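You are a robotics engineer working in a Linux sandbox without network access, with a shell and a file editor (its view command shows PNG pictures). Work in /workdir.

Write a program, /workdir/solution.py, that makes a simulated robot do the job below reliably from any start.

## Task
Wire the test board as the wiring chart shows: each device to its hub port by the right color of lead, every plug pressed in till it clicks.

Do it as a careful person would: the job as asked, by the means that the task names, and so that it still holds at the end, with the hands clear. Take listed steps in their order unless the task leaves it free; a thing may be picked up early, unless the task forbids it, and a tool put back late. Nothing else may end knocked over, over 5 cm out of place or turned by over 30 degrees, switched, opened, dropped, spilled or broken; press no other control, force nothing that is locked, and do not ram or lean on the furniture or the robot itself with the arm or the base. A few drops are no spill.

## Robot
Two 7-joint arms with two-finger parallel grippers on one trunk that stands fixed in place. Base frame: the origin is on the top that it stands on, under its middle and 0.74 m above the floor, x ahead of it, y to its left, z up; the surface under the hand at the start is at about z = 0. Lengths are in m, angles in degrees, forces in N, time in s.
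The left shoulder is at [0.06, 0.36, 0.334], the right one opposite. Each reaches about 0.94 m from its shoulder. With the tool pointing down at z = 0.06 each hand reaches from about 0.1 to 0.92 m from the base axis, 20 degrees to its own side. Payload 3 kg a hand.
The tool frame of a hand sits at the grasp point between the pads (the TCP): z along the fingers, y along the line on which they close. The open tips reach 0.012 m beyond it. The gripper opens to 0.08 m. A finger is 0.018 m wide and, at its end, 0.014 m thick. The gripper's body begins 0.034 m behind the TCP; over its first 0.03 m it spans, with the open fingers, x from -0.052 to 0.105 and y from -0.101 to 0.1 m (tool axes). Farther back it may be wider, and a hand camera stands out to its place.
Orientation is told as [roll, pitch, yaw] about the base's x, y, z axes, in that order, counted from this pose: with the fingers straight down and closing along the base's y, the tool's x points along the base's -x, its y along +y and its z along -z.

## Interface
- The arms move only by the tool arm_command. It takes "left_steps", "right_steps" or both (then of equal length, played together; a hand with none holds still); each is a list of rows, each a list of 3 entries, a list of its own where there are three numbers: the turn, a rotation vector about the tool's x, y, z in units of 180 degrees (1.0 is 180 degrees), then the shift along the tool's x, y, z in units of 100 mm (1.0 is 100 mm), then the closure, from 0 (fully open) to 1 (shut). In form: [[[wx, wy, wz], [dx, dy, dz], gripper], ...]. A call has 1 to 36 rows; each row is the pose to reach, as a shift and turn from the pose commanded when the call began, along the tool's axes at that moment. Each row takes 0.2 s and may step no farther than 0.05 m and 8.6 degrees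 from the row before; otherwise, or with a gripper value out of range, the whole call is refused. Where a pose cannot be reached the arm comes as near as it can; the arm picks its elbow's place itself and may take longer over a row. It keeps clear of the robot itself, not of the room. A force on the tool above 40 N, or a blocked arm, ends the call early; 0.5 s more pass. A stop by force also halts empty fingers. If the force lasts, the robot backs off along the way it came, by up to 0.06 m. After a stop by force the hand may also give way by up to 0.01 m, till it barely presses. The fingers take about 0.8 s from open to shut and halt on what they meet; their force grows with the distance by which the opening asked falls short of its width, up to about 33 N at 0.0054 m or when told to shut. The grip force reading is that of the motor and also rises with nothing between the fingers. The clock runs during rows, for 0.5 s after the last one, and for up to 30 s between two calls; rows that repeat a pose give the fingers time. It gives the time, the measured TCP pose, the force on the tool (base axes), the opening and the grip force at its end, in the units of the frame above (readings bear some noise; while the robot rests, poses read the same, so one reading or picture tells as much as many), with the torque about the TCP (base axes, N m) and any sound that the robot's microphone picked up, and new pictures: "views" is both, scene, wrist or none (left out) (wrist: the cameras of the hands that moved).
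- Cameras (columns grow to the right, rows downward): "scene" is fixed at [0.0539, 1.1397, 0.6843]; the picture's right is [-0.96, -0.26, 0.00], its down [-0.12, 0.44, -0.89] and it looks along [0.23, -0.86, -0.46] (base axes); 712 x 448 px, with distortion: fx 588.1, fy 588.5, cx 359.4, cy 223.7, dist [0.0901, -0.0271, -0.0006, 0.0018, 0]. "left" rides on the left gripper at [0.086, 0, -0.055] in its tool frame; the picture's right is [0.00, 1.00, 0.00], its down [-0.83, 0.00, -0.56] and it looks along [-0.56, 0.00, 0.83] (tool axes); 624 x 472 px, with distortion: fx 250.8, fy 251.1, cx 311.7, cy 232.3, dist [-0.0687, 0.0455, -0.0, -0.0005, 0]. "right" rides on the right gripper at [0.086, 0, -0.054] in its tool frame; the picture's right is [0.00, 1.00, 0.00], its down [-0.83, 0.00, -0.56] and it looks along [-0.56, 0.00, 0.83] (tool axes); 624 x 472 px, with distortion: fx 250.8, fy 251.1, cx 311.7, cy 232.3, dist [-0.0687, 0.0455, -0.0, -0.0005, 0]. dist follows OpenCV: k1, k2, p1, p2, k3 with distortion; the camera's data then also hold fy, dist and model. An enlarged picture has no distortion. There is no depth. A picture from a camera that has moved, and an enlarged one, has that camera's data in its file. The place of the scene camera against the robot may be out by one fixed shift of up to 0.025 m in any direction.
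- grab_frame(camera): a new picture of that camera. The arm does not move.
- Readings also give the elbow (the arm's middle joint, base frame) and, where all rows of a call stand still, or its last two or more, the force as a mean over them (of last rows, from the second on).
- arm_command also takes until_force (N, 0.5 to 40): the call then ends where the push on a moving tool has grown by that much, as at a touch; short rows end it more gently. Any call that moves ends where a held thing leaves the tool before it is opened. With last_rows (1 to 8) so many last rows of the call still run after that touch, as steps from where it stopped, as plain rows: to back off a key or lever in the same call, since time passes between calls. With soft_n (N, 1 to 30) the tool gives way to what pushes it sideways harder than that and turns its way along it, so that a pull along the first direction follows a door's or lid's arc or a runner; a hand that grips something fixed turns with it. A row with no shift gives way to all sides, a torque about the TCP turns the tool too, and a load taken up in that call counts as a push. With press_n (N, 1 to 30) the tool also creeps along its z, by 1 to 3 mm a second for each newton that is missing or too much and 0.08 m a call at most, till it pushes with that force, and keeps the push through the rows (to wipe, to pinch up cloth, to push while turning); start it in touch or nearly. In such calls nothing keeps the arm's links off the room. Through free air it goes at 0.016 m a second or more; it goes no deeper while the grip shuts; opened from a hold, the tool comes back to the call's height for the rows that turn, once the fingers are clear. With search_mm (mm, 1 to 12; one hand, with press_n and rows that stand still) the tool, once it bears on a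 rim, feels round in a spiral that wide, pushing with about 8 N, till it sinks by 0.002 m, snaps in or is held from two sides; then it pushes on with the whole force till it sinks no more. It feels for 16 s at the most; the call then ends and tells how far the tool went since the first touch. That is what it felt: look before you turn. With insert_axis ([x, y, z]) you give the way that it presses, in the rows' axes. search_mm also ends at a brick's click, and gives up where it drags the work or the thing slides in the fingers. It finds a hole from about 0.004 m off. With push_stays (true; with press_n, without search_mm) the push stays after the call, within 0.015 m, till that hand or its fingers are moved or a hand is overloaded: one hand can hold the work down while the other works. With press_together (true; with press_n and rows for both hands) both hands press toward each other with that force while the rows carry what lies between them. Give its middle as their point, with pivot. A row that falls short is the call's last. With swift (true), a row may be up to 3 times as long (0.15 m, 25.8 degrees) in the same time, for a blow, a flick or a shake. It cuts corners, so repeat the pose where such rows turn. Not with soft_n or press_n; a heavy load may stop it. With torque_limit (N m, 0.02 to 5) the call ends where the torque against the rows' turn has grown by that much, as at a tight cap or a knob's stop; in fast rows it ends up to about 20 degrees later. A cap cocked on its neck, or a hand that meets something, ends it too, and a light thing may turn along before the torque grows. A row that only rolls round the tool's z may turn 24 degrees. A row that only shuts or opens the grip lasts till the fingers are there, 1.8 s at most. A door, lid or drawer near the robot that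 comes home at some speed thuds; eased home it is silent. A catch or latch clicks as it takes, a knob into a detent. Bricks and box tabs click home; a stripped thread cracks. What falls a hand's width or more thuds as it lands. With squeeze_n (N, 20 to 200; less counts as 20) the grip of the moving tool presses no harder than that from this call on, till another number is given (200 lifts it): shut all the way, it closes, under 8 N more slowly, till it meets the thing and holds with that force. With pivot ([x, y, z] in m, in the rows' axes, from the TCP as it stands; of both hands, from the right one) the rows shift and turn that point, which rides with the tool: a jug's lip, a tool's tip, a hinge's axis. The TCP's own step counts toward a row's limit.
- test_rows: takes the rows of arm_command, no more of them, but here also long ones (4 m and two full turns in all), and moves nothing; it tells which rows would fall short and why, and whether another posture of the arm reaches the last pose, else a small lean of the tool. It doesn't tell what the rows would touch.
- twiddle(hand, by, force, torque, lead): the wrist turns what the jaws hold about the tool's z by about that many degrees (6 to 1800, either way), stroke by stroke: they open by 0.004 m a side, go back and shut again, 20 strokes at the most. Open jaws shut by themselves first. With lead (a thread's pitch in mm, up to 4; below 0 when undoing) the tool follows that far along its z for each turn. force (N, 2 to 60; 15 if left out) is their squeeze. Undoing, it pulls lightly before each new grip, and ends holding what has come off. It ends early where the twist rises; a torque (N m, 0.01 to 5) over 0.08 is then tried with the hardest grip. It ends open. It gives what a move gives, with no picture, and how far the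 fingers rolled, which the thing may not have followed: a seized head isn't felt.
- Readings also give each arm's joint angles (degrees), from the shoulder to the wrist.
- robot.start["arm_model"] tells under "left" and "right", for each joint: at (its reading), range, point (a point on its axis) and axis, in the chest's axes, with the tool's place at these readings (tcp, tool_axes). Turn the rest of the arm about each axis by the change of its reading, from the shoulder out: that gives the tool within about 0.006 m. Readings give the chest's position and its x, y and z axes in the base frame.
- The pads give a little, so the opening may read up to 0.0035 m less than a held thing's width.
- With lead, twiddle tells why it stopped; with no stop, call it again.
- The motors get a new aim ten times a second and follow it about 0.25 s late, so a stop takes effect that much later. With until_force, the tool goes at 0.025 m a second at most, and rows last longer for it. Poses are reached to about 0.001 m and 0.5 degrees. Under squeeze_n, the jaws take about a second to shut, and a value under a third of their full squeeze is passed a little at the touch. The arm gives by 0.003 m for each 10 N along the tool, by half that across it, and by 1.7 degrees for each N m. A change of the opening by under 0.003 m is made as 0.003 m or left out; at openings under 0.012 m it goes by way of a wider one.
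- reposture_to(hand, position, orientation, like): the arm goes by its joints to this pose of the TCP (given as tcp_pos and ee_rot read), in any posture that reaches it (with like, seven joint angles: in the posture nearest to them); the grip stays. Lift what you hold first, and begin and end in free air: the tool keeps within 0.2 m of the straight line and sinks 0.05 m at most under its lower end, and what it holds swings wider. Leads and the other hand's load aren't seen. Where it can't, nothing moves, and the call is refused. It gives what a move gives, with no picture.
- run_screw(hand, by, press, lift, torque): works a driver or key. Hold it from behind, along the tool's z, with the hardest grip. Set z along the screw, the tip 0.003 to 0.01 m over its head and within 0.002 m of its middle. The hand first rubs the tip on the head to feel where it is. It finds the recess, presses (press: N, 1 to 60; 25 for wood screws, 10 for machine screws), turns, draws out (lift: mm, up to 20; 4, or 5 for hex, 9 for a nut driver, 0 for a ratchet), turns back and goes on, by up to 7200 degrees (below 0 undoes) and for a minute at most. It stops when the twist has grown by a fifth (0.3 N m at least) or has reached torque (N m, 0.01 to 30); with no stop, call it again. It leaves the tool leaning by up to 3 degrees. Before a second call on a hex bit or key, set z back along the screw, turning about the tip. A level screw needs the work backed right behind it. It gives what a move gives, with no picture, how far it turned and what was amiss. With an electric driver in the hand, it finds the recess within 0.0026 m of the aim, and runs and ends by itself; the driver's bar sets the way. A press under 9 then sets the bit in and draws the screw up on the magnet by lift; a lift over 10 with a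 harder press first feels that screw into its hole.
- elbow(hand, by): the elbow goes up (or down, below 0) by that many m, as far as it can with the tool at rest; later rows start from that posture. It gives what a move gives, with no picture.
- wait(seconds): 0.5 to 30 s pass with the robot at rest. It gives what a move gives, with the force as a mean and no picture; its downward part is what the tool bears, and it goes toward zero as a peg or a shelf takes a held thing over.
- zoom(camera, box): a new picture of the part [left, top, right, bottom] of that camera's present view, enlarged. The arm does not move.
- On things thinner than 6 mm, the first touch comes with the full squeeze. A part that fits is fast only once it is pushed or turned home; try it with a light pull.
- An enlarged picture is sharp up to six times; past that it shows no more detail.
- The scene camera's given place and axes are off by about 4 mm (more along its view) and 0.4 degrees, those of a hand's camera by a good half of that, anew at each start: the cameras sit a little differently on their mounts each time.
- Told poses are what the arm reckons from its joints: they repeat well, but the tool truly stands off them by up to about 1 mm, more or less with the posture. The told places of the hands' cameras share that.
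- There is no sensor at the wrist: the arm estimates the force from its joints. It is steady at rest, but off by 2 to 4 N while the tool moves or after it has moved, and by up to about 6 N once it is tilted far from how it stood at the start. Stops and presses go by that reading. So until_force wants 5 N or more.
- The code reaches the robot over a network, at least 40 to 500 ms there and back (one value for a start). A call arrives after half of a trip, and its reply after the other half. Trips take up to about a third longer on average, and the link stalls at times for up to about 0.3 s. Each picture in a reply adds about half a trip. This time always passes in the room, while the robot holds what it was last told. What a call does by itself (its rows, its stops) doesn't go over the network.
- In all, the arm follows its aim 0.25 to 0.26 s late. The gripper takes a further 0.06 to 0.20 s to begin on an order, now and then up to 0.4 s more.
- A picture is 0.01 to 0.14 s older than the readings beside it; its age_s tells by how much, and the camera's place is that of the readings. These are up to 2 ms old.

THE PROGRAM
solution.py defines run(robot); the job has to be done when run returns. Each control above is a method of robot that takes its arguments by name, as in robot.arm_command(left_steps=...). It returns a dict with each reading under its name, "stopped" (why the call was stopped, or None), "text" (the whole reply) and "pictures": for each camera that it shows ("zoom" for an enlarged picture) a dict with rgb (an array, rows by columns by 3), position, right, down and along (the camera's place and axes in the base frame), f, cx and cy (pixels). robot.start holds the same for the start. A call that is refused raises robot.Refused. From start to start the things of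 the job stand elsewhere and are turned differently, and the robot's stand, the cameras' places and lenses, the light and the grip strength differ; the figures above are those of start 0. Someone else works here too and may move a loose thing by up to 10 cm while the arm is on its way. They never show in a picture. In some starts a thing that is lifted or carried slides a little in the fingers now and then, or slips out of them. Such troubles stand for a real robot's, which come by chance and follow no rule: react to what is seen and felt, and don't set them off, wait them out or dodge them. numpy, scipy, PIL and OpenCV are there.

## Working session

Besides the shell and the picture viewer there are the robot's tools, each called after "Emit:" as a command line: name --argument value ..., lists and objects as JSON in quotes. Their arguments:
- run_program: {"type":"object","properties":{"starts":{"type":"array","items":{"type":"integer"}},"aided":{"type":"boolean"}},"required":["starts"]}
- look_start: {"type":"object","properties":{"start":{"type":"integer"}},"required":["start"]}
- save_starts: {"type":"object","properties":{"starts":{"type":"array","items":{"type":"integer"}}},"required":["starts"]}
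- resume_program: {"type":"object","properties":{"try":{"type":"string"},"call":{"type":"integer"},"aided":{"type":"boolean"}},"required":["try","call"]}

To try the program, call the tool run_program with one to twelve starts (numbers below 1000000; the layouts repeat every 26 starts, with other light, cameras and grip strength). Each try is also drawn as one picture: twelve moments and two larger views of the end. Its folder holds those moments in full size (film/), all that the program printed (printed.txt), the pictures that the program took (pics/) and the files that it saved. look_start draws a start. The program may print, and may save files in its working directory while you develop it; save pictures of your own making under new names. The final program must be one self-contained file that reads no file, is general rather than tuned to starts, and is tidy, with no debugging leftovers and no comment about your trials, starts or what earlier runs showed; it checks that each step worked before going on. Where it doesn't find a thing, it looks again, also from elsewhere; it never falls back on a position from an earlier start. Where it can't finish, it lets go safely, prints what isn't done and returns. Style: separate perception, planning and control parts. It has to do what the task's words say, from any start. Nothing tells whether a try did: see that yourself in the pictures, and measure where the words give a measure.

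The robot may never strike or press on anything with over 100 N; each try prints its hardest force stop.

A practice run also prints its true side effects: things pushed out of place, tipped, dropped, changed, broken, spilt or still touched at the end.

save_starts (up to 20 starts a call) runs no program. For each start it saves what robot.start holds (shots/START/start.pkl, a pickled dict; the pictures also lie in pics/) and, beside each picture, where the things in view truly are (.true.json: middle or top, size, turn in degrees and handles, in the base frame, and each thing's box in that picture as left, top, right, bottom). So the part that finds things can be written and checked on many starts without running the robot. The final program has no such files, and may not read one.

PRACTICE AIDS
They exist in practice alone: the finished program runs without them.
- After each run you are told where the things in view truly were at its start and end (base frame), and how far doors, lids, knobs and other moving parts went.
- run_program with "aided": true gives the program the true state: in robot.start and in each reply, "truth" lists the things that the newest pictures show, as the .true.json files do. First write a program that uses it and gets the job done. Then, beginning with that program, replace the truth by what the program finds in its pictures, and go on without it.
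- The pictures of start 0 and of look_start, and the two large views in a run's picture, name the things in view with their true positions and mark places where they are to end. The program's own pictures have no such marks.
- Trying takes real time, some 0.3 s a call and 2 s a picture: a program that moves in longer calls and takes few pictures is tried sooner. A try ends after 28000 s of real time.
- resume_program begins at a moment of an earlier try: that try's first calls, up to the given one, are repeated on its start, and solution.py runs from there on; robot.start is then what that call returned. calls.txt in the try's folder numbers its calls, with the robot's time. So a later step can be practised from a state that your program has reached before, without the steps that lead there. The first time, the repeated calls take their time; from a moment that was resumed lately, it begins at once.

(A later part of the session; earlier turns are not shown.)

```bash
cd /workdir && sed -n 1021,1500p solution.py
```

```text
        rears = poses[:, :3, 3] + poses[:, :3, :3] @ self.plug.at(PLUG_LENGTH)
        centres = rears[:, None] + np.array([0.35, 0.55, 0.77, 1.0])[:, None] * (ends - rears)[:, None]
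        return np.concatenate([centres, np.full((*centres.shape[:2], 1), 0.025)], axis=-1)


def is_held_by_nut(held):
    """Whether a plug lies across the fingers with its body free for the other hand."""
    return -35 < np.degrees(np.arctan2(held.axis[2], held.axis[0])) < 22 and 0.003 < held.tip @ held.axis < 0.0215


def is_held_upright(held):
    """Whether a plug points along the fingers and stands out far enough to be pressed in."""
    return angle_between(held.axis, UP) < 22 and 0.026 < held.tip @ held.axis < 0.046


def has_free_nut(held):
    """Whether a plug stands out far enough from the fingers for the other hand to take it by its nut."""
    return angle_between(held.axis, UP) < 40 and held.tip @ held.axis > 0.028


def taking_pose(plug, giver_pose):
    """Where a hand must be to take a plug over from behind, with its camera toward the giver."""
    fingers = giver_pose[:3, 2]
    along = unit(plug.axis - max(plug.axis @ fingers - 0.05, 0) * fingers)
    grip = max(BODY_GRIP, (plug.tip - giver_pose[:3, 3]) @ plug.axis + 0.0225)
    return pose_of(axes_from(along, -fingers), plug.at(grip))


def nut_pose(plug, holder_pose):
    """Where a hand must be to take a plug by its nut from a hand that holds it upright."""
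    fingers = -holder_pose[:3, 0]
    grip = min(NUT_GRIP, (plug.tip - holder_pose[:3, 3]) @ plug.axis - 0.0225)
    return pose_of(axes_from(fingers, plug.axis), plug.at(grip) - 0.003 * fingers)


def pose_for(held, plug, side):
    """The tool pose that brings a held plug to a place, with the tool's x toward `side`."""
    rotation = axes_from(plug.axis, side) @ axes_from(held.axis, [1, 0, 0]).T
    return pose_of(rotation, plug.tip - rotation @ held.tip)


def sideways_twirl(sightings, yaws, catching_pose):
    """Which of the yaws makes a hanging plug lean sideways to the catching hand, from how it hung at other yaws."""
    side, facing = catching_pose[:3, 1], catching_pose[:3, 2]
    slopes = [plug.axis @ side / -plug.axis[2] for plug in sightings.values()]
    lean = np.linalg.lstsq([side @ turn(UP, yaw) for yaw in sightings], slopes, rcond=0.1)[0]
    return min(yaws, key=lambda yaw: abs(facing @ turn(UP, yaw) @ lean + 0.05) + abs(yaw) / 1000)


def hooking_cost(pose, arches):
    """A cost for a pose in which the hand's camera may get under a cable and pull its plug out."""
    camera = carried(pose[None], np.array([Arm.CAMERA]))
    return 10 * np.clip(0.8 - gap_between(camera, arches)[0] / 0.025, 0, 1) * (camera[0, 0, 2] < 0.11)


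def parting(plugs, spot, shifts):
    """How far apart a lead's plugs end up when its cable is drawn from a spot: the nearer one runs ahead."""
    plugs = sorted(plugs, key=lambda plug: np.linalg.norm(plug.middle - spot))
    near, far = flat(plugs[0].middle), flat(plugs[-1].middle)
    lead = np.clip(0.15 - np.linalg.norm(near - spot), 0, 0.04)
    return np.linalg.norm(near - far) + lead * unit(shifts) @ unit(near - far)


def trailed(point, start, ends):
    """Where a point of a lying lead comes to rest when the lead is drawn from start to each of the ends."""
    slack = np.minimum(np.linalg.norm(point - ends, axis=1), 1.1 * np.linalg.norm(point - start))
    return ends + slack[:, None] * unit(point - ends)


class Planner:
    def __init__(self, start, bench):
        self.arms = {hand: Arm(hand, start) for hand in HANDS}
        self.bench = bench

    def shape(self, hand, joints, opening=WIDE):
        arm, joints = self.arms[hand], np.atleast_2d(joints)
        return np.concatenate([arm.balls(joints), carried(arm.tool(joints), finger_balls(opening))], axis=1)

    def clearance(self, hand, joints, other_joints=PARKED, opening=WIDE, load=None):
        """For each posture, how far the arm and its load keep from the bench and the robot."""
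        arm, other = self.arms[hand], self.arms[OTHER[hand]]
        shape, tool = self.shape(hand, joints, opening), arm.tool(joints)
        robot = np.vstack([other.foot, other.keep_out, self.shape(OTHER[hand], other_joints)[0]])
        gaps = [np.min((shape[..., 2] - shape[..., 3])[:, :len(Arm.SHAPE)], axis=1)]
        if load is not None:
            shape = np.concatenate([shape, carried(tool, load.plug.balls())], axis=1)
        if load is not None and load.hanging:
            lead = load.balls(tool)
            gaps += [gap_between(lead, self.bench.arches()) + 0.01, lead[:, -1, 2] - 0.03]
            shape = np.concatenate([shape, lead], axis=1)
        outer = shape[:, Arm.FROM_WRIST:]
        gaps += [self.bench.clearance(shape[:, 3:]), gap_between(shape[:, 3:], robot), gap_between(outer, arm.foot),
                 gap_between(outer, shape[:, :Arm.NEAR_SHOULDER])]
        return np.min(gaps, axis=0)

    def reaches(self, hand, poses, costs, standoff=0.0, least=0.02, opening=WIDE, load=None, swivels=(0,),
                other=PARKED):
        """The ways to reach any of the poses, the best first.

        Each begins at the standoff: a distance back along the tool, or a pose in the tool's axes.
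        """
        arm, poses = self.arms[hand], np.reshape(poses, (-1, 4, 4))
        index, joints = arm.postures(poses, swivels)
        if len(index) == 0:
            return []
        standoff = standoff if np.ndim(standoff) else backed_off(np.eye(4), standoff)
        ready, reached = arm.solve(poses[index] @ standoff, joints, 8)
        near, far = (self.clearance(hand, posture, other, opening, load) for posture in (joints, ready))
        cost = (np.broadcast_to(costs, len(poses))[index] + np.maximum(arm.strain(joints), arm.strain(ready))
                + 2 * np.maximum(1 - (np.minimum(near, far) - least) / 0.015, 0) ** 2)
        usable = reached & (np.minimum(near, far) >= least) & (np.abs(ready - joints).max(axis=1) < 45)
        return [Reach(hand, poses[index[i]], joints[i], ready[i], cost[i], index[i], opening)
                for i in np.argsort(cost) if usable[i]]

    def route(self, hand, start, goal, other_joints, load=None, other_load=None):
        """Postures that lead from start to goal when the joints go evenly from each to the next."""
        arm, cables = self.arms[hand], self.bench.arches()
        if other_load is not None:
            cables = np.vstack([cables, other_load.balls(self.arms[OTHER[hand]].tool(other_joints[None]))[0]])
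        shares = np.linspace(0, 1, 33)[:, None]
        even, swell = start + shares * (goal - start), np.sin(np.pi * shares)
        ends = arm.tool(even[[0, -1]])[:, :3, 3]
        least = min(0.015, self.clearance(hand, even[[0, -1]], other_joints, load=load).min() - 0.004)

        def cost(path):
            tool = arm.tool(path)[:, :3, 3]
            gaps = self.clearance(hand, path, other_joints, load=load)
            is_tied = load is not None and load.anchor is not None
            stretch = np.linalg.norm(tool - load.anchor, axis=1) if is_tied else np.zeros(len(path))
            if (gaps.min() < least or stretch.max() > max(TETHER, stretch[0], stretch[-1]) + 0.01
                    or tool[:, 2].min() < min(0.1, ends[:, 2].min() - 0.005) or np.abs(tool[:, 1]).max() > 0.68):
                return np.inf
            brushes = gap_between(self.shape(hand, path)[:, Arm.NEAR_SHOULDER:], cables)
            return (np.linalg.norm(np.diff(tool, axis=0), axis=1).sum()
                    + np.abs(np.diff(path, axis=0)).max(axis=1).sum() / 500
                    + 3 * np.mean(np.maximum(1 - gaps / 0.05, 0) ** 2) + np.mean(np.maximum(0.5 - brushes / 0.04, 0)))

        paths = [even]
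        for bulge in product((0, 0.08), (0,), (0, 0.06, 0.14)):
            poses = arm.tool(even)
            poses[:, :3, 3] = ends[0] + shares * (ends[1] - ends[0]) + swell * bulge
            path, reached = arm.solve(poses, even, 10)
            if reached[1:-1].all() and np.abs(np.diff(path, axis=0)).max() < 20:
                paths.append(np.vstack([start, path[1:-1], goal]))
        costs = [cost(path) for path in paths]
        dice = np.random.default_rng(0)
        while len(paths) < 300 and (np.isinf(min(costs)) or 10 < len(paths) < 40):
            detour = dice.normal(0, 8 + len(paths) / 10, 7) * [1, 1, 0.5, 1, 1, 1, 1] * swell ** dice.uniform(0.6, 1.4)
            paths.append(np.clip(even + detour, np.minimum(arm.low + 3, even), np.maximum(arm.high - 3, even)))
            costs.append(cost(paths[-1]))
        if np.isinf(min(costs)):
            raise Trouble(f"no clear route for the {hand} arm")
        path = paths[int(np.argmin(costs))]
        leeway = 0.4 * self.clearance(hand, path, other_joints, load=load)
        return self.corners(hand, path, np.clip(leeway, 0.004, 0.05 if load is None else 0.02))

    def corners(self, hand, path, leeway):
        """As few of a path's postures as keep the arm within the leeway of that path."""
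        arm, kept = self.arms[hand], [0]
        centres, tool = arm.balls(path)[..., :3], arm.tool(path)[:, :3, 3]
        while kept[-1] < len(path) - 1:
            first = kept[-1]
            for last in range(len(path) - 1, first, -1):
                part, count = slice(first, last + 1), last - first + 1
                shortcut = np.linspace(path[first], path[last], count)
                off = np.linalg.norm(arm.balls(shortcut)[..., :3] - centres[part], axis=2)
                bow = np.linalg.norm(np.linspace(tool[first], tool[last], count) - tool[part], axis=1).max()
                sag = min(tool[first, 2], tool[last, 2]) - tool[part, 2].min()
                if np.all(off.max(axis=1) <= leeway[part]) and bow < 0.12 and sag < 0.02:
                    break
            kept.append(last)
        return path[kept[1:]]

    def pinch(self, rotation, point, openings, obstacles, cables):
        """The best way for fingers turned like this to shut on a point: cost, pose and opening."""
        options = [(np.inf, None, None)]
        for opening, aside, cost in openings:
            swept = box_grid([-0.01, -opening / 2 - 0.015, 0.012], [0.01, opening / 2 + 0.015, 0.012], 0.007)
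            pose = pose_of(rotation, point + aside * rotation[:, 1] - 0.006 * rotation[:, 2])
            tips = place(pose, swept)
            lack = np.max(self.bench.height_under(tips) + 0.0015 - tips[:, 2])
            snags = gap_between(balls(place(pose, swept * [0.6, 0.85, 0.5]), 0.005), cables) < 0
            pose = shifted(pose, max(lack + 0.003 * snags, 0) * UP)
            fingers, depth = carried(pose[None], finger_balls(opening)), unplace(pose, point)[2]
            rooms = box_distance(unplace(pose, obstacles[:, :3]), [jaw_box(opening)]) - obstacles[:, 3]
            room = np.min(rooms, initial=1)
            if room > -0.001 and depth < 0.0115 and self.bench.clearance(fingers)[0] > 0.001:
                cost = cost + 4 * snags + max(1 - room / 0.004, 0) * 2 + max(depth - 0.008, 0) * 500
                options.append((cost, pose, opening))
            if options[-1][0] < 0.5:
                break
        return min(options, key=lambda option: option[0])

    def grasps(self, hand, plug, any_way=False):
        """Ways to pick a plug up by its nut, the best first.  With any_way, by its body and from all sides."""
        bench = self.bench
        obstacles = np.vstack([np.zeros((0, 4))] + [other.balls() for plugs in bench.loose.values() for other in plugs
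                                                    if np.linalg.norm(other.middle - plug.middle) > 0.01])
        cables = np.vstack(list(bench.cables.values()))
        cables = balls(cables[np.linalg.norm(cables - plug.middle, axis=1) < 0.08], CABLE_RADIUS)
        point, dip = plug.at(BODY_MIDDLE if any_way else NUT_GRIP), angle_between(plug.axis, UP) - 90
        skews = np.add.outer((0, 180), (0, -25, 25, -50, 50)).ravel() if any_way else (0, -14, 14, -28, 28, -42, 42)
        turns = []
        for skew, lean, roll in product(skews, (0, 11, 22, 33, -6, -14), (0, -8, 8)):
            pitch = dip * np.cos(np.radians(skew)) - lean
            cost = (pitch / (20 if pitch < 0 or any_way else 6)) ** 2 + abs((skew + 90) % 180 - 90) / 7 + abs(roll) / 8
            cost += 5 * (skew > 90)  # held like that, it has to be laid down again
            if -30 < pitch < 17:
                rotation = axes_from(-UP, turn(UP, skew) @ plug.axis) @ turn([0, 1, 0], -lean) @ turn(SIDEWAYS, roll)
                turns.append((cost, np.radians(skew), rotation))
        turns.sort(key=lambda option: option[0])
        found = []
        for first in range(0, len(turns), 16):
            if found and found[0].cost < turns[first][0]:
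                break
            options = []
            for cost, skew, rotation in turns[first:first + 16]:
                extra = 2 * (0.009 * abs(np.tan(skew)) + PLUG_RADIUS / abs(np.cos(skew)) - PLUG_RADIUS)
                openings = [(WIDE + extra, 0, 0)]
                openings += [(NARROW + extra, aside, 0.5 + 200 * abs(aside)) for aside in (0, 0.003, -0.003)]
                more, pose, opening = self.pinch(rotation, point, openings, obstacles, cables)
                if pose is not None:
                    more += self.bad_luck(hand, pose, 11) + hooking_cost(pose, bench.arches())
                    options.append((cost + more, pose, opening))
            if options:
                costs, poses, openings = zip(*options)
                found += [replace(reach, opening=openings[reach.choice]) for reach in
                          self.reaches(hand, poses, costs, PICK_STANDOFF, 0.001, 2 * PLUG_RADIUS, swivels=(0, -30, 30))]
                found.sort(key=lambda reach: reach.cost)
        return found

    def bad_luck(self, hand, pose, degrees):
        """A cost for poses that were tried before, and more of it within so many degrees of them."""
        steps = [pose_step(tried.pose, pose) for tried in self.bench.attempts if tried.hand == hand]
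        return sum(2 + 3 * (np.degrees(np.linalg.norm(spin)) < degrees)
                   for spin, shift in steps if np.linalg.norm(shift) < 0.015)

    def lifts(self, hand, joints, load):
        """Postures in which a lead that was picked up hangs free."""
        pose = self.arms[hand].tool(joints)
        inward = unit(flat(self.bench.board.middle - pose[:3, 3]))
        steps = list(product((0, 0.06, 0.12, 0.2), (0, 0.06, 0.12), (0.41, 0.47, 0.55)))
        poses = [pose_of(pose[:3, :3], flat(pose[:3, 3]) + inward * a + [b, 0, z]) for a, b, z in steps]
        found = self.reaches(hand, poses, [10 * (a + b + z) for a, b, z in steps], load=load, swivels=(joints[2],))
        return [reach for reach in found if abs(reach.joints[6] - joints[6]) < 100]

    def handovers(self, giver, start, load):
        """Pairs of reaches that bring the two hands together in a V, the best first."""
        taker, board = OTHER[giver], self.bench.board
        across = np.array([0.0, 1.0 if taker == "left" else -1.0, 0.0])
< truncated lines 251-261 >
...rom(load.plug.axis, UP).T
            pose = pose_of(rotation, position)
            hang = -UP if load.anchor is None else unit(load.anchor - place(pose, load.plug.at(PLUG_LENGTH + 0.03)))
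            poses.append(pose)
            costs.append((fingers[:, 1] @ hang / 0.25) ** 2 + max(hang @ axis - 0.75, 0) * 6
                         + np.linalg.norm(position - board.middle) * 2)
        givings = self.reaches(giver, poses, costs, TAKE_STANDOFF, 0.025, load=load)
        givings = sorted(givings, key=lambda reach: reach.cost + np.abs(reach.joints - start).max() / 200)[:150]
        takings = [taking_pose(load.plug.placed(giving.pose), giving.pose) for giving in givings]
        pairs = []
        for taking in self.reaches(taker, takings, 0.0, TAKE_STANDOFF, 0.025) if takings else []:
            giving = givings[taking.choice]
            a, b = self.shape(giver, giving.joints), self.shape(taker, taking.joints)
            gap = min(gap_between(a[:, :-len(Arm.HAND) - 6], b)[0], gap_between(a, b[:, :-len(Arm.HAND) - 6])[0])
            brush = gap_between(np.concatenate([a, b], axis=1), self.bench.arches())[0]
            if gap > 0.02:
                pairs.append((giving.cost + taking.cost + max(1 - brush / 0.03, 0), giving, taking))
        return [pair[1:] for pair in sorted(pairs, key=lambda pair: pair[0])]

    def hand_backs(self, giver, taker_start, load):
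        """Pairs of reaches for a handover the other way round: from an upright grip to one on the nut."""
        return [pair[::-1] for pair in self.handovers(OTHER[giver], taker_start, replace(load, plug=BY_NUT))]

    def insertions(self, hand, hole, toward, held=UPRIGHT, standoff=HOLE_STANDOFF):
        """Ways to have a held plug in a hole with its cable leaving about `toward` a point."""
        seat = self.bench.seated_plug(hole)
        sides = [heading(self.bench.board.yaw + yaw) for yaw in range(0, 360, 15)]
        turns = np.array([0.0 if toward is None else angle_between(-side, flat(toward - seat.tip)) for side in sides])
        poses = np.array([pose_for(held, seat, side) for side in sides])
        costs = (turns / 22) ** 2 + [2 * self.bad_luck(hand, pose, 40) for pose in poses]
        return self.reaches(hand, poses[turns < 115], costs[turns < 115], standoff, 0.002, NARROW)

    def sweep(self, hand, joints, seat, held, cable):
        """Level shifts from a hole between which a held pin can push a cable off it; None if there are none."""
        arm, options = self.arms[hand], []
        distances = np.linalg.norm(cable, axis=1)
        near = cable[distances < max(distances.min(), 0.0045) + 0.005]
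        for yaw, back, on in product(range(0, 360, 20), (0.008, 0.012, 0.016), (0.008, 0.014, 0.02)):
            way = heading(self.bench.board.yaw + yaw)
            free = np.linalg.norm(cable + back * way, axis=1).min()
            swept = np.mean((np.abs(near @ np.cross(UP, way)) < 0.005) & (near @ way > -back))
            cost = 8 * max(1 - free / 0.008, 0) ** 2 - swept - 60 * on - 40 * back - 80 * np.mean(near @ way)
            options.append((cost, -back * way, on * way))
        options = sorted(options, key=lambda option: option[0])
        above = shifted(seat, (PIN_LENGTH + 0.002) * UP)
        poses = np.array([shifted(above, shift) for _, *shifts in options for shift in shifts])
        postures, reached = arm.solve(poses, np.tile(joints, (len(poses), 1)))
        body = carried(poses, held.balls()[1:])
        room = np.minimum(self.clearance(hand, postures, opening=0.014), self.bench.clearance(body))
        usable = (reached & (room > 0.002)).reshape(-1, 2).all(axis=1)
        return next((option[1:] for option, good in zip(options, usable) if good), None)

    def retreat(self, hand, joints, other_joints):
        """A pose to which an empty hand can back off from where it is close to something, or None."""
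        arm, pose = self.arms[hand], self.arms[hand].tool(joints)
        near_hand = gap_between(self.shape(hand, joints), self.shape(OTHER[hand], other_joints)[0])[0] < 0.06
        if not near_hand and pose[2, 3] > 0.25:
            return None
        poses = np.array([backed_off(pose, 0.07), backed_off(pose, 0.04), shifted(pose, 0.06 * UP)])
        postures, reached = arm.solve(poses, np.tile(joints, (len(poses), 1)))
        room = self.clearance(hand, np.vstack([joints, postures]), other_joints)
        return next((pose for pose, good in zip(poses, reached & (room[1:] > min(room[0], 0.01))) if good), None)

    def catchings(self, hand, beside):
        """Ways to take a hanging plug by its nut, a little above and to one side of a point."""
        outward = -90 if hand == "right" else 90
        options = list(product(outward + np.arange(-90, 91, 15), (-40, -20, 0, 20, 40), (0.13, 0.155)))
        poses = [pose_of(axes_from(-heading(yaw + skew), -UP), beside + 0.13 * heading(yaw) + rise * UP)
                 for yaw, skew, rise in options]
        costs = [(skew / 40) ** 2 + 20 * (rise - 0.13) for _, skew, rise in options]
        found = self.reaches(hand, poses, costs, WATCHING, 0.012, OPEN, swivels=(0, -30, 30))
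        for reach in found:
            brush = gap_between(self.shape(hand, [reach.joints, reach.ready]), self.bench.arches()).min()
            reach.cost += max(-brush / 0.015, 0)
        return sorted(found, key=lambda reach: reach.cost)

    def escort(self, ends, held):
        """The best way to one of these reaches, all for the same spot, with a lead that hangs."""
        if not ends:
            return None
        hand, spot, load = ends[0].hand, ends[0].pose[:3, 3], Load(held)
        arm, best = self.arms[hand], None
        pairs = [(catching.cost + end.cost + (off / 30) ** 2, catching, end)
                 for catching, end in product(self.catchings(OTHER[hand], spot)[:60], ends)
                 if (off := angle_between(flat(catching.pose[:3, 3] - spot), load.tail_side * end.pose[:3, 0])) < 50]
        for cost, catching, end in sorted(pairs, key=lambda pair: pair[0])[:60]:
            if best is not None and cost > best.cost:
                break
            last = backed_off(end.pose, HOLE_STANDOFF)
            lift = catching.pose[:3, 3] - load.hanging_nut(last)
            poses = np.array([shifted(last, lift * [aside, aside, up])
                              for aside, up in ((1, 1), (0.3, 0.8), (0, 0.55), (0, 0.3))])
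            path, reached = arm.solve(poses, np.tile(end.ready, (len(poses), 1)))
            path = np.vstack([path, end.ready])
            if not reached.all() or np.abs(np.diff(path, axis=0)).max() > 50:
                continue
            shapes = self.shape(hand, np.vstack([path, end.joints]))
            others = self.shape(OTHER[hand], [catching.joints, catching.ready])
            room = min(*(gap_between(shapes, other).min() for other in others),
                       self.clearance(hand, path, catching.joints).min() + 0.01)
            cost += arm.strain(path).max() / 2 + 2 * max(1 - room / 0.05, 0)
            if room > 0.025 and (best is None or cost < best.cost):
                best = Escort(cost, catching, path, end)
        return best

    def twirls(self, escort):
        """The postures in which an escort's hanging lead is turned about the vertical, by the angle of that turn."""
        hand, start, spot = escort.end.hand, escort.path[0], escort.catching.pose[:3, 3]
        arm, yaws = self.arms[hand], np.arange(-100, 101, 10)
        poses = np.array([pose_of(turn(UP, yaw), spot) @ shifted(arm.tool(start), -spot) for yaw in yaws])
        postures, reached = arm.solve(poses, np.tile(start, (len(yaws), 1)))
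        usable = reached & (self.clearance(hand, postures, escort.catching.ready) > 0.015)
        return dict(zip(yaws[usable], postures[usable]))

    def swap(self, hand, held):
        """An escort that ends in free air, so that the lead can be left to the other hand."""
        escorts = []
        for y in (-0.06, 0.0, 0.06):
            poses = [pose_of(axes_from(-UP, heading(yaw)), [0.3, y, 0.28]) for yaw in range(0, 360, 15)]
            escorts.append(self.escort(self.reaches(hand, poses, 0.0, HOLE_STANDOFF), held))
        return min(filter(None, escorts), key=lambda escort: escort.cost, default=None)

    def wiring(self, hand, holes, seated_hole=None, held=UPRIGHT):
        """What it costs a hand to fill a lead's open holes, the one to begin with, and its escort or insertion."""
        options = [(np.inf, None, None)]
        if seated_hole is not None:
            insertions = self.insertions(hand, holes[0], self.bench.cable_exit(seated_hole), held)
            options += [(insertion.cost, holes[0], insertion) for insertion in insertions]
        else:
            for first, second in (holes, holes[::-1]):
                later = self.insertions(hand, second, self.bench.cable_exit(first))
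                escort = self.escort(self.insertions(hand, first, None, held), held) if later else None
                options += [(escort.cost + later[0].cost, first, escort)] if escort else []
        return min(options, key=lambda option: option[0])

    def crowding(self, points, colour=None):
        """A cost for leaving plugs of a lead at these points, where they may be hard to pick up again."""
        bench, spots = self.bench, balls(flat(points) + 0.01 * UP, 0)[:, None]
        leads = balls(np.vstack([cable for other, cable in bench.cables.items() if other != colour]), 0)
        bases = balls([arm.base for arm in self.arms.values()], 0)
        lacks = (90 * (0.09 - bench.clearance(spots)), 100 * (0.06 - gap_between(spots, leads)),
                 100 * (0.3 - gap_between(spots, bases)), 150 * (0.14 - bench.inside_edges(points)),
                 150 * (points[:, 0] - 0.56))
        return np.maximum(lacks, 0).sum(axis=0) + 20 * ~bench.has_room_for(points)

    def layings(self, hand, load, spots, extra_cost):
        """Ways to put a held plug down on any of the spots, the best first.

        `extra_cost` is a function of where the tool would be and of the direction in which the cable leaves it.
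        """
        pitch = np.degrees(np.arctan2(load.plug.axis[2], abs(load.plug.axis[0])))
        tilt = turn([0, 1, 0], np.clip(-load.tail_side * pitch, -15, 15))
        height = max(0.018, 0.009 + np.max(load.plug.at(np.array([0, PLUG_LENGTH])) @ tilt[2]))
        poses = np.array([pose_of(axes_from(-UP, heading(yaw)) @ tilt, spot + height * UP)
                          for spot in spots for yaw in range(0, 360, 30)])
        spots, tails = poses[:, :3, 3], load.tail_side * unit(flat(poses[:, :3, 0]))
        camera = balls(spots - 0.09 * tails + 0.05 * UP, 0.02)[:, None]  # of a hand that picks the plug up again
        costs = self.crowding(spots) + 4 * np.maximum(1 - self.bench.clearance(camera) / 0.03, 0)
        costs += extra_cost(spots, tails)
        best = np.argsort(costs)[:250]
        costs = [costs[i] + self.bad_luck(hand, poses[i], 40) for i in best]
        return self.reaches(hand, poses[best], costs, 0.1, 0.004, OPEN)

    def laying(self, hand, load):
        """A posture from which to lower a held lead onto a free spot, and the reach for that spot."""
        def room_for_rest(spots, tails):
            rest = [spots + behind * tails + aside * np.cross(UP, tails)
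                    for behind, aside in ((0.1, -0.08), (0.1, 0.0), (0.1, 0.08), (0.19, 0.0))]
            return 2 * np.abs(spots[:, 1]) + sum(self.crowding(points) for points in rest) / 3

        def facing_mate(spots, tails):
            return 100 * spots[:, 2] + (angle_between(tails, flat(load.anchor - spots)) / 35) ** 2

        if not load.hanging:
            spots = [flat(load.anchor) + distance * heading(yaw) + rise * UP
                     for distance, yaw, rise in product((0.13, 0.17, 0.2), range(0, 360, 20), (0.0, 0.05))]
            return next(((reach.ready, reach) for reach in self.layings(hand, load, spots, facing_mate)), (None, None))
        spots = list(product((0.13, 0.16, 0.3, 0.36, 0.42, 0.48), np.arange(-0.48, 0.49, 0.04), (0.0,)))
        for reach in self.layings(hand, load, spots, room_for_rest):
            tail = load.tail_side * unit(flat(reach.pose[:3, 0]))
            above, reached = self.arms[hand].solve(shifted(reach.pose, 0.15 * tail + 0.39 * UP)[None], [reach.ready])
            if reached[0] and self.clearance(hand, above, load=load)[0] > 0.015:
                return above[0], reach
        return None, None

    def cable_pinches(self, hand, colour):
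        """Ways to pinch a lead's cable where it lies straight and by itself on the table."""
        cable, poses, costs = self.bench.cables[colour], [], []
        for plug in self.bench.loose[colour]:
            cable = cable[np.linalg.norm(cable - plug.middle, axis=1) < CABLE_LENGTH]
        things = np.vstack([balls(points, 0) for other, points in self.bench.cables.items() if other != colour]
                           + [plug.balls() for plugs in self.bench.loose.values() for plug in plugs])
        for point in cable[np.unique(np.round(cable / 0.025), axis=0, return_index=True)[1]]:
            near = cable[np.linalg.norm(cable - point, axis=1) < 0.018]
            middle = near.mean(axis=0)
            _, sizes, axes = np.linalg.svd(near - middle)
            along, aside = np.abs((cable - middle) @ axes[:2].T).T
            is_straight = len(near) >= 7 and sizes[1] <= 0.4 * sizes[0]
            is_doubled = np.any((along < 0.012) & (aside > 0.009) & (aside < 0.028))
            if not is_straight or is_doubled or gap_between(balls(middle, 0), things) <= 0.03:
                continue
            for skew, flip, lean in product((0, -30, 30), (0, 180), (0, -15, 15, -30, 30)):
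                rotation = axes_from(-UP, turn(UP, skew + flip) @ axes[0]) @ turn([0, 1, 0], lean)
                finger_edge = rotation @ [-0.009 * np.sign(lean), 0, 0.012]
                poses.append(pose_of(rotation, flat(middle) + 0.001 * UP - finger_edge))
                costs.append(abs(skew) / 20 + (lean / 20) ** 2 + self.bad_luck(hand, poses[-1], 11)
                             + hooking_cost(poses[-1], self.bench.arches()))
        return self.reaches(hand, poses, costs, PICK_STANDOFF, 0.004, swivels=(0, -30, 30)) if poses else []

    def drags(self, colour):
        """Ways to draw a lead into the open, the best first: a pinch of its cable and the pose at which to let go."""
        lengths = np.arange(0.12, 0.4, 0.045)
        shifts = np.array([length * heading(yaw) for length, yaw in product(lengths, range(0, 360, 12))])
        plugs, options = self.bench.loose[colour], []
        for hand in HANDS if plugs else []:
            arm = self.arms[hand]
            for pinching in self.cable_pinches(hand, colour)[:24:2]:
                start = shifted(pinching.pose, DRAG_HEIGHT * UP)
                ends = flat(start[:3, 3]) + shifts
                crowdings = [self.crowding(trailed(plug.middle, start[:3, 3], ends), colour) for plug in plugs]
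```

```bash
cd /workdir && sed -n 1501,1900p solution.py
```

```text
                costs = (pinching.cost / 2 + 5 * np.linalg.norm(shifts, axis=1) + self.crowding(ends, colour) / 3
                         + np.min(crowdings, axis=0) + np.max(crowdings, axis=0) / 4
                         + 200 * np.maximum(0.055 - parting(plugs, start[:3, 3], shifts), 0))
                for i in np.argsort(costs)[:6]:
                    poses = [shifted(start, share * shifts[i]) for share in np.linspace(0, 1, 9)]
                    leaving = backed_off(poses[-1], PICK_STANDOFF)
                    path, reached = arm.solve(np.array(poses + [leaving]), [pinching.joints] * 10)
                    if reached.all() and self.clearance(hand, path).min() > 0.004:
                        options.append((costs[i], pinching, poses[-1]))
        return [option[1:] for option in sorted(options, key=lambda option: option[0])]


# ======================================================================================
# Control
# ======================================================================================

SETBACKS = (Trouble, ValueError, IndexError, cv2.error)
MOST_EFFORT = 60  # a wire that has cost this much is given up
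MOST_DRAGS = 4
VIEWPOINTS = ((0.0, 0.0), (-0.05, 0.25), (0.0, -0.2), (0.12, 0.0))  # shifts of an overview, ahead and inward


class Rig:
    """The robot's calls, in terms of poses and finger openings."""

    def __init__(self, robot):
        self.robot = robot
        self.state = robot.start
        self.closure = {hand: 1 - WIDE / 0.08 for hand in HANDS}
        self.pops = 0  # how often a plug was heard to come out since the last inspection

    def pose(self, hand):
        rotation = Rotation.from_euler("xyz", self.state[f"{hand}_ee_rot"], degrees=True).as_matrix()
        return pose_of(rotation @ TOOL_DOWN, self.state[f"{hand}_tcp_pos"])

    def joints(self, hand):
        return np.array(self.state[f"{hand}_joint angles"], float)

    def gap(self, hand):
        return self.state[f"{hand}_finger_gap"]

    def holds(self, hand):
        return self.closure[hand] == 1 and self.gap(hand) > 0.002

    def heard_click(self):
        return any(sound in str(self.state["heard"]) for sound in ("snap", "click"))

    def call(self, control, **arguments):
        try:
            self.state = {**self.state, "heard": "", **getattr(self.robot, control)(**arguments)}
        except self.robot.Refused as refusal:
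            raise Trouble(f"the robot refused {control}: {refusal}") from None
        self.pops += "pop" in str(self.state["heard"])
        return self.state

    def rows(self, hand, steps, **options):
        """Play (rotation vector, shift) steps, counted from where the tool was last told to be."""
        rows = [[(spin / np.pi).tolist(), (shift * 10).tolist(), float(self.closure[hand])] for spin, shift in steps]
        return self.call("arm_command", **{f"{hand}_steps": rows}, **options)

    def line(self, hand, pose, stride=0.025, **options):
        """Take the tool straight to a pose and let it settle there."""
        spin, shift = pose_step(self.pose(hand), pose)
        count = int(np.clip(np.ceil(max(np.linalg.norm(shift) / stride, np.degrees(np.linalg.norm(spin)) / 6)), 1, 35))
        shares = np.append(np.arange(1, count + 1) / count, 1)
        return self.rows(hand, [(spin * share, shift * share) for share in shares], **options)

    def push(self, hand, shifts):
        """Move the tool's aim through shifts in the base frame; against resistance this builds up force."""
        shifts = np.vstack([shifts, shifts[-1]]) @ self.pose(hand)[:3, :3]
        return self.rows(hand, [(np.zeros(3), shift) for shift in shifts])

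    def twist(self, hand, degrees, **options):
        """Turn the tool to and fro about its own axis, three times."""
        angles = np.radians(degrees) * np.sin(np.arange(1, 31) * np.pi / 5)
        return self.rows(hand, [(angle * UP, np.zeros(3)) for angle in angles], **options)

    def stay(self, hand, count=2, **options):
        return self.rows(hand, [(np.zeros(3), np.zeros(3))] * count, **options)

    def set_fingers(self, hand, opening):
        closure = 1 - opening / 0.08
        if closure != self.closure[hand]:
            self.closure[hand] = closure
            self.stay(hand, 3)

    def glide(self, hand, poses):
        """Take the tool through poses that lie close together."""
        for first in range(0, len(poses), 20):
            part = list(poses[first:first + 20])
            if self.rows(hand, [pose_step(self.pose(hand), pose) for pose in part + part[-1:]])["stopped"]:
                break

    def reposture(self, hand, pose, joints):
        """Go to a posture by the joints.  Tells whether the robot took the order."""
        position, angles = pose[:3, 3].tolist(), roll_pitch_yaw(pose[:3, :3] @ TOOL_DOWN)
        try:
            self.call("reposture_to", hand=hand, position=position, orientation=angles, like=joints.tolist())
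        except Trouble:
            return False
        return True

    def wait(self, seconds):
        self.call("wait", seconds=seconds)

    def snapshot(self, hand):
        return self.call("grab_frame", camera=hand)["pictures"][hand]


class Job:
    """Surveys the bench, then connects one plug after the other."""

    def __init__(self, robot):
        self.rig = Rig(robot)
        self.bench = Bench()
        self.planner = Planner(robot.start, self.bench)
        self.gains, self.mounts = {}, {hand: np.eye(4) for hand in HANDS}
        self.boards = {}  # the board's pose as each arm reckons it
        self.wires = []
        self.wire = None  # the one in hand
        self.held = {}  # hand -> plug in its axes, in the order in which they were gripped
        self.escort = None  # the one begun last
        self.failures = 0  # steps in a row that did not work out

    # ---- what is known ---------------------------------------------------------------

    def open_holes(self, wire):
        return [hole for hole in self.bench.board.holes_of(wire) if hole not in self.bench.seated]

    def wires_to_do(self):
        return [wire for wire in self.wires if self.open_holes(wire) and wire.effort < MOST_EFFORT]

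    def wires_at_issue(self):
        return self.wires_to_do() if self.wire is None else [self.wire]

    def seated_hole(self, wire):
        return next((hole for hole in self.bench.board.holes_of(wire) if hole in self.bench.seated), None)

    def seat(self, hand, hole):
        """Where a plug stands in this hole, as one arm reckons it."""
        return Plug(self.boards[hand].holes[hole] - PIN_LENGTH * UP, -UP)

    def load(self, hand):
        if hand not in self.held:
            return None
        other, hole = OTHER[hand], self.seated_hole(self.wire)
        if other in self.held:
            return Load(self.held[hand], anchor=place(self.rig.pose(other), self.held[other].at(PLUG_LENGTH)))
        return Load(self.held[hand], hole is None, None if hole is None else self.bench.cable_exit(hole))

    def check_grips(self):
        for hand in list(self.held):
            if not self.rig.holds(hand):
                del self.held[hand]
                raise Trouble(f"the {self.wire.colour} plug slipped out of the {hand} hand")

    # ---- moving ----------------------------------------------------------------------

    def is_at(self, hand, joints):
        spin, shift = pose_step(self.rig.pose(hand), self.planner.arms[hand].tool(joints))
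        is_near = np.linalg.norm(shift) < 0.003 and np.linalg.norm(spin) < 0.02
        return is_near and np.abs(joints - self.rig.joints(hand)).max() < 8

    def follow(self, hand, postures):
        arm = self.planner.arms[hand]
        for joints in postures:
            pose = arm.tool(joints)
            if not self.rig.reposture(hand, pose, joints):
                self.rig.glide(hand, arm.sweep(self.rig.joints(hand), joints))
            stopped = self.rig.state["stopped"]
            self.check_grips()
            if stopped or np.linalg.norm(self.rig.pose(hand)[:3, 3] - pose[:3, 3]) > 0.01:
                raise Trouble(f"the {hand} arm did not get through: {stopped}")

    def travel(self, hand, joints, load=None):
        if not self.is_at(hand, joints):
            self.follow(hand, self.planner.route(hand, self.rig.joints(hand), joints, self.rig.joints(OTHER[hand]),
                                                 load or self.load(hand), self.load(OTHER[hand])))

    def park(self, hand):
        self.travel(hand, PARKED)

    def move_straight(self, hand, pose, tolerance=0.003, **options):
        for _ in range(2):
            stopped = self.rig.line(hand, pose, **options)["stopped"]
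            self.check_grips()
            spin, shift = pose_step(self.rig.pose(hand), pose)
            if max(np.linalg.norm(shift), 0.08 * np.linalg.norm(spin)) < tolerance:
                return
            if stopped:
                break
        raise Trouble(f"the {hand} hand fell short of its aim: {stopped}")

    def go_and_look(self, hand, poses, costs=0.0):
        """Go to the best of the poses that can be reached, and take a picture."""
        now, other = self.rig.joints(hand), self.rig.joints(OTHER[hand])
        reaches = self.planner.reaches(hand, poses, costs, least=0.025, other=other)
        if not reaches:
            raise Trouble(f"the {hand} hand cannot get to where it should look from")
        self.travel(hand, min(reaches, key=lambda reach: reach.cost + np.abs(reach.joints - now).max() / 100).joints)
        return self.look(hand)

    # ---- looking ---------------------------------------------------------------------

    def look(self, hand, pause=0.5):
        self.rig.wait(pause)
        data = self.rig.snapshot(hand)
        if hand not in self.gains:
            self.gains[hand] = white_balance(Picture(data))
        fingers = carried(self.rig.pose(hand)[None], finger_balls(self.rig.gap(hand)))[0]
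        other = self.planner.shape(OTHER[hand], self.rig.joints(OTHER[hand]))[0]
        blockers = np.vstack([fingers, other] + [arm.foot for arm in self.planner.arms.values()])
        return Picture(data, self.gains[hand], self.mounts[hand], blockers)

    def overview(self, hand, ahead, inward):
        """A picture of one half of the bench."""
        position = [0.38 + ahead, (0.27 - inward) * (1 if hand == "left" else -1), 0.42]
        self.park(OTHER[hand])
        return self.go_and_look(hand, pose_of(turn([0, 1, 0], 15) @ TOOL_DOWN, position))

    def survey(self):
        """Find the board and the chart, read the chart and calibrate the hands' cameras."""
        for hand in HANDS:
            pose = self.rig.pose(hand)
            self.move_straight(hand, shifted(pose, [-0.03, 0.0, max(0.42 - pose[2, 3], 0.0)]), 0.02)
        for hand in HANDS:
            board = self.locate_board(hand)
            if not self.wires:
                self.locate_chart(hand)
            self.calibrate_camera(hand, board)
        self.find_leads()

    def locate_board(self, hand):
        for ahead, inward in ((-0.03, 0.27), (0.0, 0.1), (0.05, 0.37), (0.1, 0.2)):
            board = find_board(self.overview(hand, ahead, inward))
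            if board is not None:
                self.bench.board = self.bench.board or board
                return board
        raise Trouble("the test board is not to be seen")

    def locate_chart(self, hand):
        y = self.bench.board.middle[1]
        for position, pitch in (((0.36, y, 0.4), -15), ((0.38, y - 0.12, 0.45), -10), ((0.38, y + 0.12, 0.45), -10),
                                ((0.33, y, 0.5), -20)):
            picture = self.go_and_look(hand, pose_of(turn([0, 1, 0], pitch) @ TOOL_DOWN, position))
            chart = find_chart(picture)
            wires = chart and read_chart(picture, chart)
            if wires:
                self.bench.chart, self.wires = chart, wires
                return
        raise Trouble("the wiring chart cannot be read")

    def calibrate_camera(self, hand, board):
        side, sightings = 1 if hand == "left" else -1, []
        for yaw, height in ((0, 0.17), (-100, 0.15), (-190, 0.17), (30, 0.2), (-60, 0.13)):
            poses = [pose_of(turn(UP, side * yaw) @ TOOL_DOWN, flat(board.middle) + [ahead, 0, height])
                     for ahead in (0, 0.03)]
            picture = self.go_and_look(hand, poses, [0, 1])
            rings = find_rings(picture, board if sightings else find_board(picture) or board)
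            if len(rings) < 6:
                continue
            sightings.append((picture, rings))
            board, self.mounts[hand], misses = calibrate(sightings, board)
            if len(sightings) >= 3 and np.median(misses) < 1.5:
                self.boards[hand] = self.bench.board = board
                return
        raise Trouble(f"the {hand} camera does not make out the sockets")

    def missing(self, colour):
        """How many plugs of a lead are neither seated nor known to lie somewhere."""
        return 2 - list(self.bench.seated.values()).count(colour) - len(self.bench.loose[colour])

    def find_leads(self, colours=tuple(LEAD_HUES)):
        """Look over the bench till all loose plugs of these leads are found."""
        for colour in colours:
            self.bench.loose[colour] = []
        for ahead, inward in np.roll(VIEWPOINTS, -self.failures, axis=0):
            for hand in HANDS[::-1]:
                picture = self.overview(hand, ahead, inward)
                note_bins(self.bench, picture)
                note_leads(self.bench, picture, self.rig.pose(hand)[:3, 3], 0.33)
            if not any(self.missing(colour) for colour in colours):
                return

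    def side_view(self, hand, yaw):
        """A slanting picture of the board; it is taken from the hand's own side at a yaw of 90."""
        self.park(OTHER[hand])
        options = list(product((yaw, yaw - 20, yaw + 20), (0.25, 0.32)))
        turns = [turn(UP, -way if hand == "left" else way) for way, _ in options]
        poses = [pose_of(rotation @ TOOL_DOWN, flat(self.bench.board.middle) + rotation @ [-height / 2, 0, height])
                 for rotation, (_, height) in zip(turns, options)]
        return self.go_and_look(hand, poses, [abs(way - yaw) / 20 + 10 * height for way, height in options])

    def inspect(self):
        """Look whether each plug still stands in its hole; one that does not counts as loose again."""
        pictures = []
        for hand, yaw in product(HANDS, (90, 160)):
            with suppress(Trouble):
                pictures.append(self.side_view(hand, yaw))
        for hole in vacated_holes(pictures, self.bench, self.rig.pops):
            print(f"Setback: a {self.bench.seated.pop(hole)} plug is no longer in its hole")
        self.rig.pops = 0

    # ---- handling a plug -------------------------------------------------------------

    def approach(self, grasp, plug, any_way):
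        """Go over a plug and look again, till the grasp that was planned suits what is seen."""
        hand, colour = grasp.hand, self.wire.colour
        self.park(OTHER[hand])
        for _ in range(4):
            self.rig.set_fingers(hand, grasp.opening)
            self.travel(hand, grasp.ready)
            far = self.look(hand)
            note_leads(self.bench, far, plug.middle, 0.16)
            plugs = self.bench.loose[colour]
            plug = min(plugs, key=lambda seen: np.linalg.norm(seen.middle - plug.middle), default=None)
            options = [] if plug is None else self.planner.grasps(hand, plug, any_way)
            if not options:
                raise Trouble(f"the {colour} plug is not where the {hand} hand can pick it up")
            here = grasp.ready
            grasp = min(options, key=lambda option: option.cost + np.abs(option.ready - here).max() / 20)
            if np.abs(grasp.ready - here).max() > 15 or not far.shows(plug.middle, 100):
                continue
            self.rig.set_fingers(hand, grasp.opening)
            self.move_straight(hand, backed_off(grasp.pose, 0.045))
            near = self.look(hand)
            views = [(picture, picture.lead_tint(colour)) for picture in (far, near)]
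            seen = fit_plug(views, plug, UP, (0.003, 0.01, 0.01, 5, 20))
            if seen.match > 0.55 + 8 * np.linalg.norm(seen.middle - plug.middle):
                self.bench.loose[colour] = [seen if known is plug else known for known in plugs]
                options = self.planner.grasps(hand, seen, any_way)
                options = [option for option in options if np.abs(option.joints - grasp.joints).max() < 20]
                if options:
                    return options[0], seen
                if np.linalg.norm(seen.tip - plug.tip) < 0.004:
                    return replace(grasp, pose=shifted(grasp.pose, flat(seen.tip - plug.tip))), seen
            self.move_straight(hand, backed_off(grasp.pose, PICK_STANDOFF))
        raise Trouble(f"the {colour} plug could not be made out well enough")

    def keep_over(self, hand, plug):
        """Keep the open fingers round a plug that gives way as the hand bears on its arched cable."""
        for _ in range(3):
            picture = self.look(hand)
            views = [(picture, picture.lead_tint(self.wire.colour))]
            fits = [fit_plug(views, Plug(plug.at(back), plug.axis), UP, (0.001, 0.005, 0.01, 3, 15))
                    for back in (0, 0.01, 0.02)]
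            seen = max(fits, key=lambda fit: fit.match)
            shift = flat(seen.tip - plug.tip)
            if seen.match < 0.55 or np.linalg.norm(shift) < 0.003:
                break
            self.move_straight(hand, shifted(self.rig.pose(hand), shift), stride=0.005, until_force=9)
            plug = seen
        return plug

    def grip(self, hand, plug, behind_tip):
        """Shut the fingers on a plug, and note how it must lie between them."""
        self.rig.set_fingers(hand, 0.0)
        if self.rig.gap(hand) < 0.01:
            raise Trouble(f"the {hand} hand missed the {self.wire.colour} plug")
        self.held[hand] = between_pads(plug.seen_from(self.rig.pose(hand)), behind_tip)

    def let_go(self, hand, opening, distance):
        self.held.pop(hand, None)
        self.rig.set_fingers(hand, opening)
        self.move_straight(hand, backed_off(self.rig.pose(hand), distance), 0.02)

    def measure_held(self, hand, second_view=None, trusted=False):
        """Look how the plug lies in a hand.  Returns that hand's picture."""
        pictures = [self.look(hand)] + ([] if second_view is None else [second_view])
        self.check_grips()
        pose = self.rig.pose(hand)
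        plug = fit_held_plug(pictures, self.wire.colour, self.held[hand].placed(pose), pose, trusted)
        if plug.match < 0.35:
            raise Trouble(f"the {self.wire.colour} plug cannot be made out in the {hand} hand")
        self.held[hand] = plug.seen_from(pose)
        return pictures[0]

    def pick(self, grasp, plug, any_way):
        """Pick a plug up from the bench."""
        hand, colour = grasp.hand, self.wire.colour
        try:
            grasp, plug = self.approach(grasp, plug, any_way)
        finally:
            self.bench.attempts.append(grasp)
        self.rig.set_fingers(hand, grasp.opening)
        self.move_straight(hand, backed_off(grasp.pose, 0.02))
        self.move_straight(hand, grasp.pose, stride=0.005, until_force=9)
        if self.seated_hole(self.wire) is not None:
            plug = self.keep_over(hand, plug)
        self.bench.forget(colour)
        self.grip(hand, plug, BODY_MIDDLE if any_way else NUT_GRIP)
        self.move_straight(hand, backed_off(self.rig.pose(hand), 0.012), 0.02)
        if self.rig.gap(hand) > 2 * PLUG_RADIUS + 0.0015:
            self.let_go(hand, grasp.opening, PICK_STANDOFF)
            raise Trouble(f"the {hand} hand took hold of more than the {colour} plug")
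        self.move_straight(hand, backed_off(self.rig.pose(hand), 0.058), 0.02)
        self.measure_held(hand)

    def unplug(self, grasp, hole):
        """Take a lead up by its seated plug, when its other one was let go or has come out."""
```

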